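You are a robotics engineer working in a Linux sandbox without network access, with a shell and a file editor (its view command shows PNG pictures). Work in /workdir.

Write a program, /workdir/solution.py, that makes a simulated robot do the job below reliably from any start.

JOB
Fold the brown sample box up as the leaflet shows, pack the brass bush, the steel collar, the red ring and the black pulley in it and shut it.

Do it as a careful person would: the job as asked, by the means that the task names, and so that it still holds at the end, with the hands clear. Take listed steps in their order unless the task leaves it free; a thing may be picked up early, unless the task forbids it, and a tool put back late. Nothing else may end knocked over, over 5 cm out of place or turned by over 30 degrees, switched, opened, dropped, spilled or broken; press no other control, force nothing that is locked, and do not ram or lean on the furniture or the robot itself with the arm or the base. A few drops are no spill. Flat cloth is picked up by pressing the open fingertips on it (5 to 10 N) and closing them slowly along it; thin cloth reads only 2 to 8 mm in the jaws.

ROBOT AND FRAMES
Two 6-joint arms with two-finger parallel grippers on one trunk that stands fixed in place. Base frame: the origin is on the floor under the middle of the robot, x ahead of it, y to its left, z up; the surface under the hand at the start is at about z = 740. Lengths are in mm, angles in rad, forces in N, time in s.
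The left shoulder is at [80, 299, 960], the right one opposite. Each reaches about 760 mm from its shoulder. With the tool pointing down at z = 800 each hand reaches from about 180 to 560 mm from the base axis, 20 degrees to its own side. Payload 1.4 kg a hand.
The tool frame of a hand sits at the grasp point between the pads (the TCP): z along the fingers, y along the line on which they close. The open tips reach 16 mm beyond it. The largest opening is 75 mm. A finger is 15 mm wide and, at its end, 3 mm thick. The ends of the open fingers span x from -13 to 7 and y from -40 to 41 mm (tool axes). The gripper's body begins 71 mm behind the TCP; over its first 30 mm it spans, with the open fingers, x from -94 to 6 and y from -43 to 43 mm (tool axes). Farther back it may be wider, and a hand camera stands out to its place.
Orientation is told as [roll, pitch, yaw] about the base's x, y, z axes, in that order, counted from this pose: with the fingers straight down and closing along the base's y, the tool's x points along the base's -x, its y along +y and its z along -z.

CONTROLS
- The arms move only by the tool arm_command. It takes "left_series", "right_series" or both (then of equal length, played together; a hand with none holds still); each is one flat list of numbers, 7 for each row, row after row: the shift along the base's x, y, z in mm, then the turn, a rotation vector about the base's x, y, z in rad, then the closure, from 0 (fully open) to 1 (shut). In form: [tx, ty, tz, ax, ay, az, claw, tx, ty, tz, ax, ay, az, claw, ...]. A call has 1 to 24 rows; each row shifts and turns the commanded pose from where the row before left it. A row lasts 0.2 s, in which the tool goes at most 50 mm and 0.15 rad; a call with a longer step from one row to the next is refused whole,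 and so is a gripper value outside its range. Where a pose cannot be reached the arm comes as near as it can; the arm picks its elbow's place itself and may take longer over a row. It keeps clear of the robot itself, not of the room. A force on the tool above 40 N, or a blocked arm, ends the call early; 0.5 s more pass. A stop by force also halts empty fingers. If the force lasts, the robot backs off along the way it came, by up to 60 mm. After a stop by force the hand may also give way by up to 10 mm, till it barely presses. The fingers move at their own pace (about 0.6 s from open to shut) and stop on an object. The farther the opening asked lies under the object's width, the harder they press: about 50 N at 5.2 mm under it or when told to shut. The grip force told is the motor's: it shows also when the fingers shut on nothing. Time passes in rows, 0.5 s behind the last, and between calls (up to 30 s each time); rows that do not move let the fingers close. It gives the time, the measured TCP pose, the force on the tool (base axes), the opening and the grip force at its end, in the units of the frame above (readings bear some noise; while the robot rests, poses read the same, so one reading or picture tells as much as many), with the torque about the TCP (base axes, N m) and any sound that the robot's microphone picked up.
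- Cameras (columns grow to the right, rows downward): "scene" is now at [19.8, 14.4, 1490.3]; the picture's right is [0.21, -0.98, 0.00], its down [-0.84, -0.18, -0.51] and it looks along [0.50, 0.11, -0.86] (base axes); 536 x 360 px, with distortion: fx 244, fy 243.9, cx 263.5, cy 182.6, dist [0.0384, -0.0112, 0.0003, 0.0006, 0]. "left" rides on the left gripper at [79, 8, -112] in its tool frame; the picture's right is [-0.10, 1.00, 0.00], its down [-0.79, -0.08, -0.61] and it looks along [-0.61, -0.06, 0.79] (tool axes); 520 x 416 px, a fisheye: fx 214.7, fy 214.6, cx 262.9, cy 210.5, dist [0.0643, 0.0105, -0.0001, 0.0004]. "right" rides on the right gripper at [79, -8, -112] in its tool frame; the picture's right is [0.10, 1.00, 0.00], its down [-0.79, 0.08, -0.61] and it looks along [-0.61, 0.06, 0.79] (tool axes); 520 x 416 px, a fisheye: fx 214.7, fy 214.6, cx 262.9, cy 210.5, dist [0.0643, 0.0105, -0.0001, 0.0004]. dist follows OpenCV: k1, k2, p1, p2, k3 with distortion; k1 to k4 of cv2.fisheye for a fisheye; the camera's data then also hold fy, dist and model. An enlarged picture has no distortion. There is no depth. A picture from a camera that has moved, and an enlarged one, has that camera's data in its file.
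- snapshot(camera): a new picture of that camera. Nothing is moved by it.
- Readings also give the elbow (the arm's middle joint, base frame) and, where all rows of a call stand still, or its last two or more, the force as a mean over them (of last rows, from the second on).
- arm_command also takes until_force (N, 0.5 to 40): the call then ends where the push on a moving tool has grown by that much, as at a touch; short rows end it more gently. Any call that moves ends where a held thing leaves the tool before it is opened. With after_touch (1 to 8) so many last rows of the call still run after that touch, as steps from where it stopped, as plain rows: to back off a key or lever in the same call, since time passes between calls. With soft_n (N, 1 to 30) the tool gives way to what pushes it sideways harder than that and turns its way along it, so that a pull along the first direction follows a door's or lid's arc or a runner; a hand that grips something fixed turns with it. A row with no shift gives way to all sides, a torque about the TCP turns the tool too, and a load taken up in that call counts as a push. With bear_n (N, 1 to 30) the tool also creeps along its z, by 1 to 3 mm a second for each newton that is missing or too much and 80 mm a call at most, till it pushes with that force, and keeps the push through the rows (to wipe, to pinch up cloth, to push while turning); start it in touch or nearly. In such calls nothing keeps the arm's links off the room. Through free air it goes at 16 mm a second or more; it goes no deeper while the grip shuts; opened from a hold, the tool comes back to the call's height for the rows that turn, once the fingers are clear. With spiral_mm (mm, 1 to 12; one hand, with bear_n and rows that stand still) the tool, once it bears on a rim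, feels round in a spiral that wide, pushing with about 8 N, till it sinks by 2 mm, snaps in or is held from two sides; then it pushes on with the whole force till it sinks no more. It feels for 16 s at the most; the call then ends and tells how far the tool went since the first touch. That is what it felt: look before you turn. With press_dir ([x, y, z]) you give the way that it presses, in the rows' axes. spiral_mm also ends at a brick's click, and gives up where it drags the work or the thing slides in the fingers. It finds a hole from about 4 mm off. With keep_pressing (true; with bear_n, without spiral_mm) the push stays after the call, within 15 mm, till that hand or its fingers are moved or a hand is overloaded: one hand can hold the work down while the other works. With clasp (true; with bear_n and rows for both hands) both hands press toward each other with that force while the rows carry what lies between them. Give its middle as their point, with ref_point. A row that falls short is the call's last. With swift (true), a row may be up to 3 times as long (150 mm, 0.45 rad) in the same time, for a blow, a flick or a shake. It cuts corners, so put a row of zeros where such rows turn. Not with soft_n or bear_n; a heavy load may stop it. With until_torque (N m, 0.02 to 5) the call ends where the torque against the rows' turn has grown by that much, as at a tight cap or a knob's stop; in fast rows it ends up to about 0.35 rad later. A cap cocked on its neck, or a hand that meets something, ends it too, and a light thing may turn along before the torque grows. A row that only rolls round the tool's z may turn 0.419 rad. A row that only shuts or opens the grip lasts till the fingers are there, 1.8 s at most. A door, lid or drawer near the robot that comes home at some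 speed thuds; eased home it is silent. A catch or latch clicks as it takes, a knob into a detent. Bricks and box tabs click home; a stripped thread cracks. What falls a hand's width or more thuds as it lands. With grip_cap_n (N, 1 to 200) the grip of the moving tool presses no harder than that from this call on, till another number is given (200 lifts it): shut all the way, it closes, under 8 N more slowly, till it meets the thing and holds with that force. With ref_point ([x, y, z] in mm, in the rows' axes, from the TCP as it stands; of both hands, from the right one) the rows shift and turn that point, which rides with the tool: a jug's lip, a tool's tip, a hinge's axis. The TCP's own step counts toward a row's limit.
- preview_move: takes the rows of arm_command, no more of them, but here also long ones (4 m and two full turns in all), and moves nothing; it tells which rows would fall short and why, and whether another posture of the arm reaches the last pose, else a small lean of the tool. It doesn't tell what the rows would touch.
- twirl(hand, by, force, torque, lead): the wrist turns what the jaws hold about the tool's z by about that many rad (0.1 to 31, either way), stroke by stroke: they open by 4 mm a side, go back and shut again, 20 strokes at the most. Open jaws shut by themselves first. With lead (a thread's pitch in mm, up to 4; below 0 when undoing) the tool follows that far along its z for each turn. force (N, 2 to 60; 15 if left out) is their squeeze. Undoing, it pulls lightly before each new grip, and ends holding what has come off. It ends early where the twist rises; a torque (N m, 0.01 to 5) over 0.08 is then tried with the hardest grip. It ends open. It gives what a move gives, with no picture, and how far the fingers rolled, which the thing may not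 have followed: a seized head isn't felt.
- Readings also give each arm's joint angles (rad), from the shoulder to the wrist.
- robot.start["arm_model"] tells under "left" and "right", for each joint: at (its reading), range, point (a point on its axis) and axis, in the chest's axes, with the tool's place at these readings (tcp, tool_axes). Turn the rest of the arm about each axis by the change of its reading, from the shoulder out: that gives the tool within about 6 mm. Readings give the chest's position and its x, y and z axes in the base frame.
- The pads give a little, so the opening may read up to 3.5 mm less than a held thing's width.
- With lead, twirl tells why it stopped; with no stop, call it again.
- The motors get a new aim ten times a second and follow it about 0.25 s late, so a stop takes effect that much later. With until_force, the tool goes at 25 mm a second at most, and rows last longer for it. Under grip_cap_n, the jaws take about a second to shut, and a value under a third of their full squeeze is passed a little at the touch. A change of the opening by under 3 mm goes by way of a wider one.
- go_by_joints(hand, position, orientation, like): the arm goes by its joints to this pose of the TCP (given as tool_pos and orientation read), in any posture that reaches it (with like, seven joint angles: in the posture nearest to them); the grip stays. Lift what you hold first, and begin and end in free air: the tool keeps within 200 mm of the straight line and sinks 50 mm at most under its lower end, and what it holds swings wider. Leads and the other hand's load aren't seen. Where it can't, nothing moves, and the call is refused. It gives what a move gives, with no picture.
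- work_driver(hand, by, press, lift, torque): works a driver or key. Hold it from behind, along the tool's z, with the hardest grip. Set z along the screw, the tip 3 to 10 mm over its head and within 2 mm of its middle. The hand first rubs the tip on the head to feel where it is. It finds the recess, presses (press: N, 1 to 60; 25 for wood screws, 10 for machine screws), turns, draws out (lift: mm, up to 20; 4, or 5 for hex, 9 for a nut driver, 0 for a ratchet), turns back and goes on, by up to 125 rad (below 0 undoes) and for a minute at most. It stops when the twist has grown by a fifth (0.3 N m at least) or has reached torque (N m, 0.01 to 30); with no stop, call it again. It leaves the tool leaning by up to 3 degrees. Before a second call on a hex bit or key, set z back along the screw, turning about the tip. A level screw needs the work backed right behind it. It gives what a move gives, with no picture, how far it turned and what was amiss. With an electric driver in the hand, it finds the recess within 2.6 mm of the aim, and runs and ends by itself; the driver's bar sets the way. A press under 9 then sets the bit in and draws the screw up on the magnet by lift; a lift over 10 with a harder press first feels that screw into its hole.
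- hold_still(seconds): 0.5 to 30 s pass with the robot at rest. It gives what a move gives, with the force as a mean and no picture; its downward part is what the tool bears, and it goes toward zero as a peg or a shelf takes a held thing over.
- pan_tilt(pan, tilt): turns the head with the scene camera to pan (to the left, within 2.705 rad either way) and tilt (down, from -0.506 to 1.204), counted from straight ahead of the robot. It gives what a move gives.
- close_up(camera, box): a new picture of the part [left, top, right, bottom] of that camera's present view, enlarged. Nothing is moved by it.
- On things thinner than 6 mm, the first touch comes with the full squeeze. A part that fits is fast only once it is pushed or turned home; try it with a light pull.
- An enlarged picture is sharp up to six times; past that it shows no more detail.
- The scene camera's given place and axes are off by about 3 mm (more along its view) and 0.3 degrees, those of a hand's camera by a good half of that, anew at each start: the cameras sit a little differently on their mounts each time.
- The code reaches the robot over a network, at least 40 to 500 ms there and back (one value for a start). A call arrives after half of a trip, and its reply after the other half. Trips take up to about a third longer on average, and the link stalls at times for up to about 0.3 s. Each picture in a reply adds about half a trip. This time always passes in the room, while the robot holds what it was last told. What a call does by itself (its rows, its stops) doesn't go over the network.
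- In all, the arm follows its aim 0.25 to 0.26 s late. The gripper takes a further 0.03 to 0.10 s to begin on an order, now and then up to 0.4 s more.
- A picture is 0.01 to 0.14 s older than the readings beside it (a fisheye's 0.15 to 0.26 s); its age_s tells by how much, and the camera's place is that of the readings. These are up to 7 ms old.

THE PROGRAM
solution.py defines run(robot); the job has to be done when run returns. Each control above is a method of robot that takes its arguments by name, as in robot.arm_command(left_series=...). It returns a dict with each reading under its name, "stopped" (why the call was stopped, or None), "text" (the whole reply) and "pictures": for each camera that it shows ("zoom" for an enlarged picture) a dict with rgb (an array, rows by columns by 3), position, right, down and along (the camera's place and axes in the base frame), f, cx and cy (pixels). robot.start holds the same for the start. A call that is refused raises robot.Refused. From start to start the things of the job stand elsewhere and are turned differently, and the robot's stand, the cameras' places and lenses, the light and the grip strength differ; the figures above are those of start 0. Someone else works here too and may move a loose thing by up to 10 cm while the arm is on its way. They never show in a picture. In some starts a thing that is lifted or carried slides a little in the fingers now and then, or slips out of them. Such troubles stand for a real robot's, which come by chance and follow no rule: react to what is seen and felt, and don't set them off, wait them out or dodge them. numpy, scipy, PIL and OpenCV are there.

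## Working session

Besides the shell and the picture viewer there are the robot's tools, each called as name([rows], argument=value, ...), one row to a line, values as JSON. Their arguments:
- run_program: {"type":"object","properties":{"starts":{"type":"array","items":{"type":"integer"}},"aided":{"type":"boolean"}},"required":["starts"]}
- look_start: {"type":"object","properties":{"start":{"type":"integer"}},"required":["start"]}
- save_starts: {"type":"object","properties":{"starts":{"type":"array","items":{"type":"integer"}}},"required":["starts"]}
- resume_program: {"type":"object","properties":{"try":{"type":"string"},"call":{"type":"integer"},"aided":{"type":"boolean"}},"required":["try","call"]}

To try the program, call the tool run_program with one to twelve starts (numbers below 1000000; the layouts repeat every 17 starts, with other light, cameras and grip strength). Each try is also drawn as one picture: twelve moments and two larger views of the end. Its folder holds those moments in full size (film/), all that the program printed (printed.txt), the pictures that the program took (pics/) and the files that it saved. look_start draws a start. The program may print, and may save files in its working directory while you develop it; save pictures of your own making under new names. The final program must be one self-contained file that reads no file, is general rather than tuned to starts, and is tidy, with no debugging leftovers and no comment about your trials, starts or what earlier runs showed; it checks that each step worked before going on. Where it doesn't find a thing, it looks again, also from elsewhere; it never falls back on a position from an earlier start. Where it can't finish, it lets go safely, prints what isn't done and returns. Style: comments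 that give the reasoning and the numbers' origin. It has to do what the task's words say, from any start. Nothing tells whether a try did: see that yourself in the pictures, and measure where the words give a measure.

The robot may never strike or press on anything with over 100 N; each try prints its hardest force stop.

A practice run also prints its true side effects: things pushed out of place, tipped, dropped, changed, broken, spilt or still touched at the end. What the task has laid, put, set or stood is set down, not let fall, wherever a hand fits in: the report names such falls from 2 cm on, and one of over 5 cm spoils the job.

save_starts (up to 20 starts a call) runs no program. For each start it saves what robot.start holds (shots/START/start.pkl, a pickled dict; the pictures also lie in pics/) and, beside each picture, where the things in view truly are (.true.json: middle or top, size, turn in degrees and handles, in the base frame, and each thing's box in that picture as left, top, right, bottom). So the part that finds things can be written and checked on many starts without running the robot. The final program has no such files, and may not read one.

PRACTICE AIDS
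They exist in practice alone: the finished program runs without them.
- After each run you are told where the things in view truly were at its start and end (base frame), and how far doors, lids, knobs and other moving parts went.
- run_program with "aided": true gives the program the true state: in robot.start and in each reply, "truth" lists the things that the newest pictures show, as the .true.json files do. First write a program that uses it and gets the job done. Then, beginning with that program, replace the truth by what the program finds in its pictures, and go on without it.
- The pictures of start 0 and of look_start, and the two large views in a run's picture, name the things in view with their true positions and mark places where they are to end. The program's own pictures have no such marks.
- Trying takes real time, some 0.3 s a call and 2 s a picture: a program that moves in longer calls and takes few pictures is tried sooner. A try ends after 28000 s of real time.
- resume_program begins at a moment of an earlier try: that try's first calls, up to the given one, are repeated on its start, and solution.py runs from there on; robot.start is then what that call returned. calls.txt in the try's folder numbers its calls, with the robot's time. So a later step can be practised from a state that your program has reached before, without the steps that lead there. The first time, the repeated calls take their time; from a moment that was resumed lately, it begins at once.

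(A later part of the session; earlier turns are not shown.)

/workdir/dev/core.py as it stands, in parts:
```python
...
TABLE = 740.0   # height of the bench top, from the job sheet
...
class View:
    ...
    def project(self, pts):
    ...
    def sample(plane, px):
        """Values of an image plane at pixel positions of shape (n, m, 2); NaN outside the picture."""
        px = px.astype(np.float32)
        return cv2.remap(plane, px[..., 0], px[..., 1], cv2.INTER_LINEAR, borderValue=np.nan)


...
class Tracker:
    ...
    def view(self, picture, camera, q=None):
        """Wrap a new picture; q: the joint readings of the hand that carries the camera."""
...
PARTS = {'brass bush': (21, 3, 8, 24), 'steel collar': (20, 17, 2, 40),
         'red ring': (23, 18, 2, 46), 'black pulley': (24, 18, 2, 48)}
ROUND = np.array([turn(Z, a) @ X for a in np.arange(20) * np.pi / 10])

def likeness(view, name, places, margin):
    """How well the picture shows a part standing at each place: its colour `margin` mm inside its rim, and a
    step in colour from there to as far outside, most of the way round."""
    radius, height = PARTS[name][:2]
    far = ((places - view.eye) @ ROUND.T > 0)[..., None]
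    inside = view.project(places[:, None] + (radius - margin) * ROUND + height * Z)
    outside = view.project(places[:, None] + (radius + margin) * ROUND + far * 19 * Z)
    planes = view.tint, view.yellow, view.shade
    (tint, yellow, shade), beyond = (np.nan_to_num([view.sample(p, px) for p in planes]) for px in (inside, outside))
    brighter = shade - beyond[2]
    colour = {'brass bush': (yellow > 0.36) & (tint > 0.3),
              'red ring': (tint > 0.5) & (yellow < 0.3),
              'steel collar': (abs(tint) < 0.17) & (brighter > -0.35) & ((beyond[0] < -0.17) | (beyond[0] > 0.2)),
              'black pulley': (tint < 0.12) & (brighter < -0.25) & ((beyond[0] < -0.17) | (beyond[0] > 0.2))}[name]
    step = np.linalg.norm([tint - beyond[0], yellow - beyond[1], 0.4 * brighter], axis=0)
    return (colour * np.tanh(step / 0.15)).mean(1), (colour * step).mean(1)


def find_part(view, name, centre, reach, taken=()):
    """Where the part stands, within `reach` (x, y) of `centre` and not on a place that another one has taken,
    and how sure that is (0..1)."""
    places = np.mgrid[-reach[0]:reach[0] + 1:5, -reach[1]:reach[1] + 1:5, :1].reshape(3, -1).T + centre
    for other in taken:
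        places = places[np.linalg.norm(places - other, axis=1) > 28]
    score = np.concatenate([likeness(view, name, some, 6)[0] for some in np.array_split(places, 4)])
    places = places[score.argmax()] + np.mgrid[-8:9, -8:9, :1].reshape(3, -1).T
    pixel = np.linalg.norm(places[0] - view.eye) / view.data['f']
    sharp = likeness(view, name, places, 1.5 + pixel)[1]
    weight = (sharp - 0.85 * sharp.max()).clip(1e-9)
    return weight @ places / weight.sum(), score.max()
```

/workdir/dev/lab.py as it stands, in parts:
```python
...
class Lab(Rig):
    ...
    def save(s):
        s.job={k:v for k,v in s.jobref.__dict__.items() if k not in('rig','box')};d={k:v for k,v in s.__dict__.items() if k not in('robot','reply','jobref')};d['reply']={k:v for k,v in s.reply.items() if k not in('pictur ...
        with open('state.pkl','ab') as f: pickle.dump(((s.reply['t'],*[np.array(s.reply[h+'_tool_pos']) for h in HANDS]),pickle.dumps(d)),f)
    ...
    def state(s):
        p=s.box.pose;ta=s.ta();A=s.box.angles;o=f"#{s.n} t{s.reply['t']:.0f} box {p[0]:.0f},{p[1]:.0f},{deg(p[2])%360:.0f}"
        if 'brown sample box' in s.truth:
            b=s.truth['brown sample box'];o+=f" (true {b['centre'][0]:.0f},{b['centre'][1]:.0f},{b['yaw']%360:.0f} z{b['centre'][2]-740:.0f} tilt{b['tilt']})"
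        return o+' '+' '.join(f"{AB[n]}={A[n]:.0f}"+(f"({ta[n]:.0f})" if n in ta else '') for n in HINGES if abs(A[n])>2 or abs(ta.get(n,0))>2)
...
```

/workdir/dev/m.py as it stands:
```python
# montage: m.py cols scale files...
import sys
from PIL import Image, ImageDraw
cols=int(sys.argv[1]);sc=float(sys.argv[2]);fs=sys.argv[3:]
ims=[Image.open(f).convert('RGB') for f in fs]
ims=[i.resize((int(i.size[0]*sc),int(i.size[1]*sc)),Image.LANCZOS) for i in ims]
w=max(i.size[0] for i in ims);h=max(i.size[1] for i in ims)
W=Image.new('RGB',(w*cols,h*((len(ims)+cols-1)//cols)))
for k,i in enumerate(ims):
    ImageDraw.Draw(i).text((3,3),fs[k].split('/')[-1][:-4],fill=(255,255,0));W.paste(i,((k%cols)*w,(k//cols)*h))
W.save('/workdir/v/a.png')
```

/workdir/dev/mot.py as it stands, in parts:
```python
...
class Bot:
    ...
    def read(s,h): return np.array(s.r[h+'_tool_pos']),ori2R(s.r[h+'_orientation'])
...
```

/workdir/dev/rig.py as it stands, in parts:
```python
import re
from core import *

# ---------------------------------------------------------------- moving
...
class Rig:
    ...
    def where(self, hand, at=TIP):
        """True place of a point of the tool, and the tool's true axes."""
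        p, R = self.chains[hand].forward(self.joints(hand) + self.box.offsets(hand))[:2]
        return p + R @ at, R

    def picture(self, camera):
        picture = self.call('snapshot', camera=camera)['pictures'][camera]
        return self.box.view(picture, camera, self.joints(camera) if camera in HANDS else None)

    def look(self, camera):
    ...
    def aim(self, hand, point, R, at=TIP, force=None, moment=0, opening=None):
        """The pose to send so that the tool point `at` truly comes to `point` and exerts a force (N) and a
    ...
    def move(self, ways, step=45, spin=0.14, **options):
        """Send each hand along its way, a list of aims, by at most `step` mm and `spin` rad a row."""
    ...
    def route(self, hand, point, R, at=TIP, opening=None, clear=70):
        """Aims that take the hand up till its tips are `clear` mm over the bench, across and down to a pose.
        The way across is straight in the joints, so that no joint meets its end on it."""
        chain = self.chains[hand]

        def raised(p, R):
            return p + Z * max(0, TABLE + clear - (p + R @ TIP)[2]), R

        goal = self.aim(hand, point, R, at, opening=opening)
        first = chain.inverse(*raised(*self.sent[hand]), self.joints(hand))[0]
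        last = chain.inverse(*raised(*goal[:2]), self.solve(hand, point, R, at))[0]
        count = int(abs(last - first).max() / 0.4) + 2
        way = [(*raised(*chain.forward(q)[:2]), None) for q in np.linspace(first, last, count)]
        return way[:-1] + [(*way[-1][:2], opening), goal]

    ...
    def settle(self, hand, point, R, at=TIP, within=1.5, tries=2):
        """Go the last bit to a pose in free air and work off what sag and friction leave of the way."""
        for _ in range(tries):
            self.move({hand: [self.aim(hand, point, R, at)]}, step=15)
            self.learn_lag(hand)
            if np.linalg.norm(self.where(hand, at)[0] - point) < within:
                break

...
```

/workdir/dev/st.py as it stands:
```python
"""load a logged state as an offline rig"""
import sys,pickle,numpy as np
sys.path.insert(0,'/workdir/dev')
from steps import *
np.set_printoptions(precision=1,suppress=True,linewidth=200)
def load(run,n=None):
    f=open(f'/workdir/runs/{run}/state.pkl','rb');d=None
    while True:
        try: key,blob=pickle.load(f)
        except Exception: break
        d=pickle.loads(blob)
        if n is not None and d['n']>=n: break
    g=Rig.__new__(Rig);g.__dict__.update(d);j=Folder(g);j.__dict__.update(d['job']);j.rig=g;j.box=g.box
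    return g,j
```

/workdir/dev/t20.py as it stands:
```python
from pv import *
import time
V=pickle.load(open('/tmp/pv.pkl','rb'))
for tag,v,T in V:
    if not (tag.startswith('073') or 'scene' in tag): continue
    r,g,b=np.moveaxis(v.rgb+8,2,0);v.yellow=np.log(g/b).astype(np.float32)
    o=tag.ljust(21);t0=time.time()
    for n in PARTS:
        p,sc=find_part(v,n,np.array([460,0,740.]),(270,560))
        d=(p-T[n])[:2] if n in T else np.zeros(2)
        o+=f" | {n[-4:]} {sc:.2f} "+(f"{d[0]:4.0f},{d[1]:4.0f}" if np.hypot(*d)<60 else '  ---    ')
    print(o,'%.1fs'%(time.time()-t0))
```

```bash
cd /workdir/dev; cat > t21.py <<'E'
from st import *
for run in sys.argv[1:]:
    f=open(f'/workdir/runs/{run}/state.pkl','rb')
    while True:
        try: key,blob=pickle.load(f)
        except Exception: break
        d=pickle.loads(blob);r=d['reply']
        print(d['n'],'%.2f'%r['t'],*[np.r_[r[h+'_tool_pos'],deg(r[h+'_orientation'])] for h in HANDS])
E
python3 t21.py 073_start15 073_start6; ls ../runs/073_start15 ../runs/073_start15/pics; cat ../runs/073_start15/pics/*9_left.json; cat ../runs/073_start15/calls.txt | cut -c1-100
```

```text
0 0.00 [291.9 266.2 988.3   0.3   0.2   0. ] [323.1 -86.4 950.8  -0.2  -0.2   0.1]
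1 8.00 [325.3 300.5 918.5   1.5 -38.   -2.2] [ 331.5 -295.   924.3   -1.5  -40.7    4.1]
2 8.00 [325.3 300.5 918.5   1.5 -38.   -2.2] [ 331.5 -295.   924.3   -1.5  -40.7    4.1]
3 8.00 [325.3 300.5 918.5   1.5 -38.   -2.2] [ 331.5 -295.   924.3   -1.5  -40.7    4.1]
4 8.00 [325.3 300.5 918.5   1.5 -38.   -2.2] [ 331.5 -295.   924.3   -1.5  -40.7    4.1]
5 11.70 [666.3 440.9 805.3   2.3 -38.3  10.6] [ 331.5 -295.   924.2   -1.5  -40.7    4.1]
6 11.70 [666.3 440.9 805.3   2.3 -38.3  10.6] [ 331.5 -295.   924.2   -1.5  -40.7    4.1]
7 11.70 [666.3 440.9 805.3   2.3 -38.3  10.6] [ 331.5 -295.   924.2   -1.5  -40.7    4.1]
8 14.60 [583.  477.3 810.1   1.  -19.1  17.4] [ 331.4 -295.1  924.2   -1.5  -40.7    4.1]
9 14.60 [583.  477.3 810.1   1.  -19.1  17.4] [ 331.4 -295.1  924.2   -1.5  -40.7    4.1]
10 14.60 [583.  477.3 810.1   1.  -19.1  17.4] [ 331.4 -295.1  924.2   -1.5  -40.7    4.1]
11 17.60 [580.5 477.  807.6   1.  -18.6  17.4] [ 641.2 -287.6  824.2   -2.   -31.9    4.5]
12 17.60 [580.5 477.  807.6   1.  -18.6  17.4] [ 641.2 -287.6  824.2   -2.   -31.9    4.5]
13 17.60 [580.5 477.  807.6   1.  -18.6  17.4] [ 641.2 -287.6  824.2   -2.   -31.9    4.5]
14 20.10 [580.5 477.1 807.6   1.  -18.6  17.4] [ 455.1 -226.8  816.4   -1.3  -10.7   14.3]
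15 20.10 [580.5 477.1 807.6   1.  -18.6  17.4] [ 455.1 -226.8  816.4   -1.3  -10.7   14.3]
16 20.10 [580.5 477.1 807.6   1.  -18.6  17.4] [ 455.1 -226.8  816.4   -1.3  -10.7   14.3]
0 0.00 [ 255.7   95.4 1015.4   -0.1    0.3   -0.1] [ 381.2 -255.   950.4   -0.3    0.1   -0.1]
1 8.20 [324.8 302.8 919.9  -0.7 -37.6   1.5] [ 329.4 -298.9  922.3    3.3  -40.    -3.9]
2 8.20 [324.8 302.8 919.9  -0.7 -37.6   1.5] [ 329.4 -298.9  922.3    3.3  -40.    -3.9]
3 8.20 [324.8 302.8 919.9  -0.7 -37.6   1.5] [ 329.4 -298.9  922.3    3.3  -40.    -3.9]
4 8.20 [324.8 302.8 919.9  -0.7 -37.6   1.5] [ 329.4 -298.9  922.3    3.3  -40.    -3.9]
5 11.80 [419.9 262.5 818.7  -0.8  -7.3  -4.9] [ 329.3 -298.9  922.2    3.2  -40.    -3.9]
6 11.80 [419.9 262.5 818.7  -0.8  -7.3  -4.9] [ 329.3 -298.9  922.2    3.2  -40.    -3.9]
7 11.80 [419.9 262.5 818.7  -0.8  -7.3  -4.9] [ 329.3 -298.9  922.2    3.2  -40.    -3.9]
8 14.90 [562.4 359.3 812.2  -0.7  -6.2   7.9] [ 329.2 -298.9  922.1    3.2  -40.    -4. ]
9 14.90 [562.4 359.3 812.2  -0.7  -6.2   7.9] [ 329.2 -298.9  922.1    3.2  -40.    -4. ]
10 14.90 [562.4 359.3 812.2  -0.7  -6.2   7.9] [ 329.2 -298.9  922.1    3.2  -40.    -4. ]
11 20.10 [561.1 360.1 809.   -0.7  -6.    8. ] [ 659.6 -350.8  822.5    2.9  -30.3   -7.8]
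12 20.10 [561.1 360.1 809.   -0.7  -6.    8. ] [ 659.6 -350.8  822.5    2.9  -30.3   -7.8]
13 20.10 [561.1 360.1 809.   -0.7  -6.    8. ] [ 659.6 -350.8  822.5    2.9  -30.3   -7.8]
14 23.20 [561.  360.5 809.   -0.7  -6.    8.1] [ 496.4 -453.4  819.1    2.3  -10.1  -22.5]
15 23.20 [561.  360.5 809.   -0.7  -6.    8.1] [ 496.4 -453.4  819.1    2.3  -10.1  -22.5]
16 23.20 [561.  360.5 809.   -0.7  -6.    8.1] [ 496.4 -453.4  819.1    2.3  -10.1  -22.5]
../runs/073_start15:
calls.txt
film
film.png
log.txt
ov002.png
ov003.png
ov004.png
ov006.png
ov007.png
ov009.png
ov010.png
ov012.png
ov013.png
ov015.png
ov016.png
pics
printed.txt
solution.py
state.pkl
view002.pkl
view003.pkl
view004.pkl
view006.pkl
view009.pkl
view012.pkl
view015.pkl

../runs/073_start15/pics:
000_left.json
000_left.png
000_right.json
000_right.png
000_scene.json
000_scene.png
003_scene.json
003_scene.png
004_left.json
004_left.png
005_right.json
005_right.png
007_left.json
007_left.png
008_zoom.json
008_zoom.png
011_left.json
011_left.png
012_zoom.json
012_zoom.png
014_right.json
014_right.png
015_zoom.json
015_zoom.png
018_right.json
018_right.png
019_zoom.json
019_zoom.png
1 8.0 s arm_command
2 8.1 s snapshot
3 8.3 s snapshot
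4 8.5 s snapshot
5 11.7 s arm_command
6 11.8 s snapshot
7 12.8 s close_up
8 14.6 s arm_command
9 14.7 s snapshot
10 14.9 s close_up
11 17.6 s arm_command
12 17.6 s snapshot
13 17.9 s close_up
14 20.1 s arm_command
15 20.1 s snapshot
16 20.4 s close_upcat: '../runs/073_start15/pics/*9_left.json': No such file or directory
```

```bash
cd /workdir/dev
python3 - <<'E'
s=open('rig.py').read()
s=s.replace("import re\n","import re\nimport time\n")
s=s.replace("""    def picture(self, camera):
""","""    def picture(self, camera):
        # A hand camera's picture is up to 0.26 s old: it must not date from the end of the last move.
        time.sleep(0.3)
""")
s=s.replace("""        return way[:-1] + [(*way[-1][:2], opening), goal]""","""        # The goal is repeated for two rows, in which the arm comes to rest.
        return way[:-1] + [(*way[-1][:2], opening)] + [goal] * 3""")
s=s.replace("""            self.move({hand: [self.aim(hand, point, R, at)]}, step=15)
            self.learn_lag""","""            self.move({hand: [self.aim(hand, point, R, at)] * 2}, step=15)
            self.learn_lag""")
open('rig.py','w').write(s)
s=open('core.py').read()
a=s.index("def likeness")
s=s[:a]+'''def likeness(view, name, places, margin):
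    """How well the picture shows a part standing at each place: its colour `margin` mm inside its rim and the
    ground's as far outside. Gives the share of the rim where both hold, and the mean step in colour there.
    Places above the bench's top are on card."""
    radius, height = PARTS[name][:2]
    far = ((places - view.eye) @ ROUND.T > 0)[..., None]
    inside = view.project(places[:, None] + (radius - margin) * ROUND + height * Z)
    outside = view.project(places[:, None] + (radius + margin) * ROUND + far * 19 * Z)
    planes = view.tint, view.yellow, view.shade
    (tint, yellow, shade), beyond = (np.nan_to_num([view.sample(p, px) for p in planes]) for px in (inside, outside))
    brighter = shade - beyond[2]
    ground = np.where(places[:, 2:] > TABLE, (beyond[0] > 0.17) & (beyond[0] < 0.5), beyond[0] < -0.16)
    colour = {'brass bush': (yellow > 0.36) & (tint > 0.3),
              'red ring': (tint > 0.5) & (yellow < 0.3),
              'steel collar': (abs(tint) < 0.17) & (brighter > -0.3),
              'black pulley': (tint < 0.12) & (brighter < -0.25)}[name]
    step = np.linalg.norm([tint - beyond[0], yellow - beyond[1], 0.4 * brighter], axis=0)
    return (colour * ground * np.tanh(step / 0.12)).mean(1), (colour * ground * step).mean(1)


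def find_part(view, name, centre, reach, taken=()):
    """Where the part stands, within `reach` (x, y) of `centre` and not on a place that another one has taken,
    and how sure that is (0..1)."""
    places = np.mgrid[-reach[0]:reach[0] + 1:5, -reach[1]:reach[1] + 1:5, :1].reshape(3, -1).T + centre
    for other in taken:
        places = places[np.linalg.norm(places - other, axis=1) > 28]
    score = np.concatenate([likeness(view, name, some, 6)[0] for some in np.array_split(places, 4)])
    places = places[score.argmax()] + np.mgrid[-8:9, -8:9, :1].reshape(3, -1).T
    pixel = np.linalg.norm(places[0] - view.eye) / view.data['f']
    sharp = likeness(view, name, places, 1.5 + pixel)[1]
    weight = (sharp - 0.85 * sharp.max()).clip(1e-9)
    return weight @ places / weight.sum(), score.max()
'''
open('core.py','w').write(s)
E
python3 t20.py
```

```text
s0scene               | bush 1.00   -4,   1 | llar 0.62   ---     | ring 0.70    2,   6 | lley 0.99   -5,  -1 0.7s
s1scene               | bush 1.00   -2,  -2 | llar 0.62   ---     | ring 0.70   -7,   1 | lley 0.99   -8,  -7 0.6s
s2scene               | bush 1.00   -3,  -1 | llar 0.94   -3,  -1 | ring 0.95   -3,  -2 | lley 0.90   ---     0.6s
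s3scene               | bush 0.20   -2,  -2 | llar 0.90   -2,  -2 | ring 0.50   -2,   0 | lley 0.97   -5,  -4 0.6s
s4scene               | bush 0.75    0,  -4 | llar 0.88    1,  -6 | ring 0.75    2,  -4 | lley 0.99   -3,  -8 0.7s
s5scene               | bush 0.60    5,   3 | llar 0.99    5,   1 | ring 0.00   ---     | lley 0.50   ---     0.6s
s6scene               | bush 0.15   ---     | llar 0.58   ---     | ring 0.00   ---     | lley 0.69   ---     0.8s
s7scene               | bush 0.10   ---     | llar 0.96   -1,   1 | ring 0.90   -2,   2 | lley 0.59   -3,  -1 0.8s
s8scene               | bush 1.00   -1,  -1 | llar 0.96    3,  -1 | ring 0.80    3,  -2 | lley 0.84   ---     0.7s
s9scene               | bush 0.65   -1,  -2 | llar 0.56   ---     | ring 0.55   -7,   2 | lley 0.99   -7,  -5 0.6s
s10scene              | bush 0.00   ---     | llar 0.96    0,  -2 | ring 0.95    1,  -2 | lley 0.84   ---     0.6s
s11scene              | bush 1.00   -0,  -1 | llar 0.55   ---     | ring 0.80    1,   0 | lley 0.99   -6,  -3 0.7s
s12scene              | bush 0.30    0,   0 | llar 0.94   -2,   2 | ring 1.00    1,   1 | lley 0.99   -5,  -6 0.7s
s13scene              | bush 0.20   ---     | llar 0.62    4,  -1 | ring 0.85    6,   0 | lley 0.99    1,  -5 0.7s
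s14scene              | bush 0.05   ---     | llar 0.53   ---     | ring 0.65   -7,   3 | lley 0.99  -10,  -4 0.7s
s15scene              | bush 0.45    3,  -1 | llar 0.65    0,  -2 | ring 0.50   -1,  -4 | lley 0.74   ---     0.6s
s16scene              | bush 1.00   -0,   1 | llar 0.97    5,   3 | ring 0.75    4,   3 | lley 0.97   -2,  -1 0.7s
073_start3#2scene     | bush 0.45   -4,  -2 | llar 0.65   ---     | ring 0.60   -1,  -2 | lley 0.98   -5,  -4 0.7s
073_start3#3left      | bush 1.00   -5,  -2 | llar 0.91    2,  -5 | ring 0.80   -8,  11 | lley 0.59   ---     0.7s
073_start3#4right     | bush 0.55  -13, -34 | llar 0.97    4,  -9 | ring 1.00   -5, -11 | lley 0.50   ---     0.7s
073_start3#6left      | bush 1.00   -2,  -0 | llar 0.49   ---     | ring 0.00   ---     | lley 0.62   ---     0.8s
073_start6#2scene     | bush 1.00    2,   3 | llar 0.94    1,   4 | ring 0.00   ---     | lley 1.00   -3,   0 0.7s
073_start6#3left      | bush 1.00   -0,  -3 | llar 0.83    1,   7 | ring 0.10  -12,  42 | lley 1.00  -21,  -6 0.7s
073_start6#4right     | bush 0.55   22,  41 | llar 0.97   16,   0 | ring 0.90    3,   3 | lley 0.89   11,   6 0.8s
073_start6#6left      | bush 1.00    5,  -5 | llar 0.84    3,  -8 | ring 0.05  -13,  46 | lley 0.64   ---     0.7s
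073_start6#9left      | bush 0.00   ---     | llar 0.50   ---     | ring 0.00   ---     | lley 1.00  -32,  -6 0.7s
073_start6#12right    | bush 0.00   ---     | llar 0.99    1,   1 | ring 0.00   ---     | lley 0.39   ---     0.7s
073_start6#15right    | bush 0.00   ---     | llar 0.59   ---     | ring 1.00    1,  -2 | lley 0.63   ---     0.7s
073_start10#2scene    | bush 0.70   -1,  -2 | llar 0.94    0,  -2 | ring 0.95    1,  -2 | lley 0.89   ---     0.7s
073_start10#3left     | bush 0.70    8,   0 | llar 0.63   ---     | ring 0.55    4,   8 | lley 1.00   -2,  -4 0.8s
073_start10#4right    | bush 0.00   ---     | llar 0.99   -1, -12 | ring 1.00    2, -13 | lley 0.49   ---     0.7s
073_start10#6left     | bush 1.00    1,  -2 | llar 0.48   ---     | ring 0.00   ---     | lley 0.35   ---     0.7s
073_start10#9left     | bush 0.10   -4,   2 | llar 0.55   ---     | ring 0.00   ---     | lley 1.00   -4,  -0 0.7s
073_start10#12right   | bush 0.00   ---     | llar 0.96   -8,  -3 | ring 0.65   -8,  -0 | lley 0.87  -14, -31 0.7s
073_start10#15right   | bush 0.00   ---     | llar 0.64   -5,  -6 | ring 1.00   -9,  -6 | lley 0.64   ---     0.8s
073_start15#2scene    | bush 0.85    2,  -3 | llar 0.94    2,  -3 | ring 0.80   -2,  -2 | lley 0.88    3,  -4 0.7s
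073_start15#3left     | bush 0.90    1,   0 | llar 0.86   -8,  19 | ring 0.70  -13,  37 | lley 0.99   -7,  -4 0.7s
073_start15#4right    | bush 0.25   -2, -48 | llar 0.97   12, -13 | ring 1.00    3, -12 | lley 0.89   ---     0.8s
073_start15#6left     | bush 0.95   ---     | llar 0.49   ---     | ring 0.05   ---     | lley 0.90   15,   6 0.8s
073_start15#9left     | bush 0.95   31,   9 | llar 0.49   ---     | ring 0.00   ---     | lley 0.99   25,   5 0.5s
073_start15#12right   | bush 0.00   ---     | llar 0.99   -3, -10 | ring 0.00   ---     | lley 0.45   ---     0.6s
073_start15#15right   | bush 0.25   12,  37 | llar 0.78   ---     | ring 1.00   -3,  -5 | lley 0.79   ---     0.7s
```

```bash
cd /workdir/dev; cat > t22.py <<'E'
from pv import *
V=pickle.load(open('/tmp/pv.pkl','rb'))
from PIL import Image
ims=[]
for s in range(17):
    vs=[(v,T) for tag,v,T in V if tag in (f's{s}scene',f's{s}left',f's{s}right')]
    grid=np.mgrid[950:150:-4,800:-800:-4,:1].transpose(1,2,3,0)[:,:,0]+TABLE*Z
    teal=[np.nan_to_num(v.sample(v.tint,v.project(grid)))<-0.19 for v,T in vs]
    m=teal[0]|teal[1]|teal[2]
    xs,ys=grid[:,0,0],grid[0,:,1]
    col=m[(xs>320)&(xs<500)].mean(0)>0.5
    print(s,'left',ys[col].max(),'right',ys[col].min())
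    if s in (2,3,5,7,11,16):
        im=np.nan_to_num(cv2.remap(vs[0][0].rgb,*np.moveaxis(vs[0][0].project(grid).astype(np.float32),2,0),cv2.INTER_LINEAR)).astype(np.uint8)
        for y in (-400,0,400): im[:,np.argmin(abs(ys-y))]=(255,255,0)
        for x in (400,600): im[np.argmin(abs(xs-x))]=(255,255,0)
        for p in vs[0][1].values(): cv2.circle(im,(int((800-p[1])/4),int((950-p[0])/4)),6,(255,0,255),1)
        Image.fromarray(im).save(f'/tmp/o{s}.png')
E
python3 t22.py; python3 m.py 3 1.3 /tmp/o{2,3,5,7,11,16}.png
```

```text
0 left 772.0 right -436.0
1 left 668.0 right -536.0
2 left 756.0 right -448.0
3 left 664.0 right -548.0
4 left 768.0 right -448.0
5 left 624.0 right -588.0
6 left 572.0 right -632.0
7 left 560.0 right -640.0
8 left 764.0 right -444.0
9 left 668.0 right -536.0
10 left 720.0 right -484.0
11 left 564.0 right -640.0
12 left 672.0 right -540.0
13 left 720.0 right -492.0
14 left 668.0 right -536.0
15 left 716.0 right -484.0
16 left 568.0 right -636.0
```

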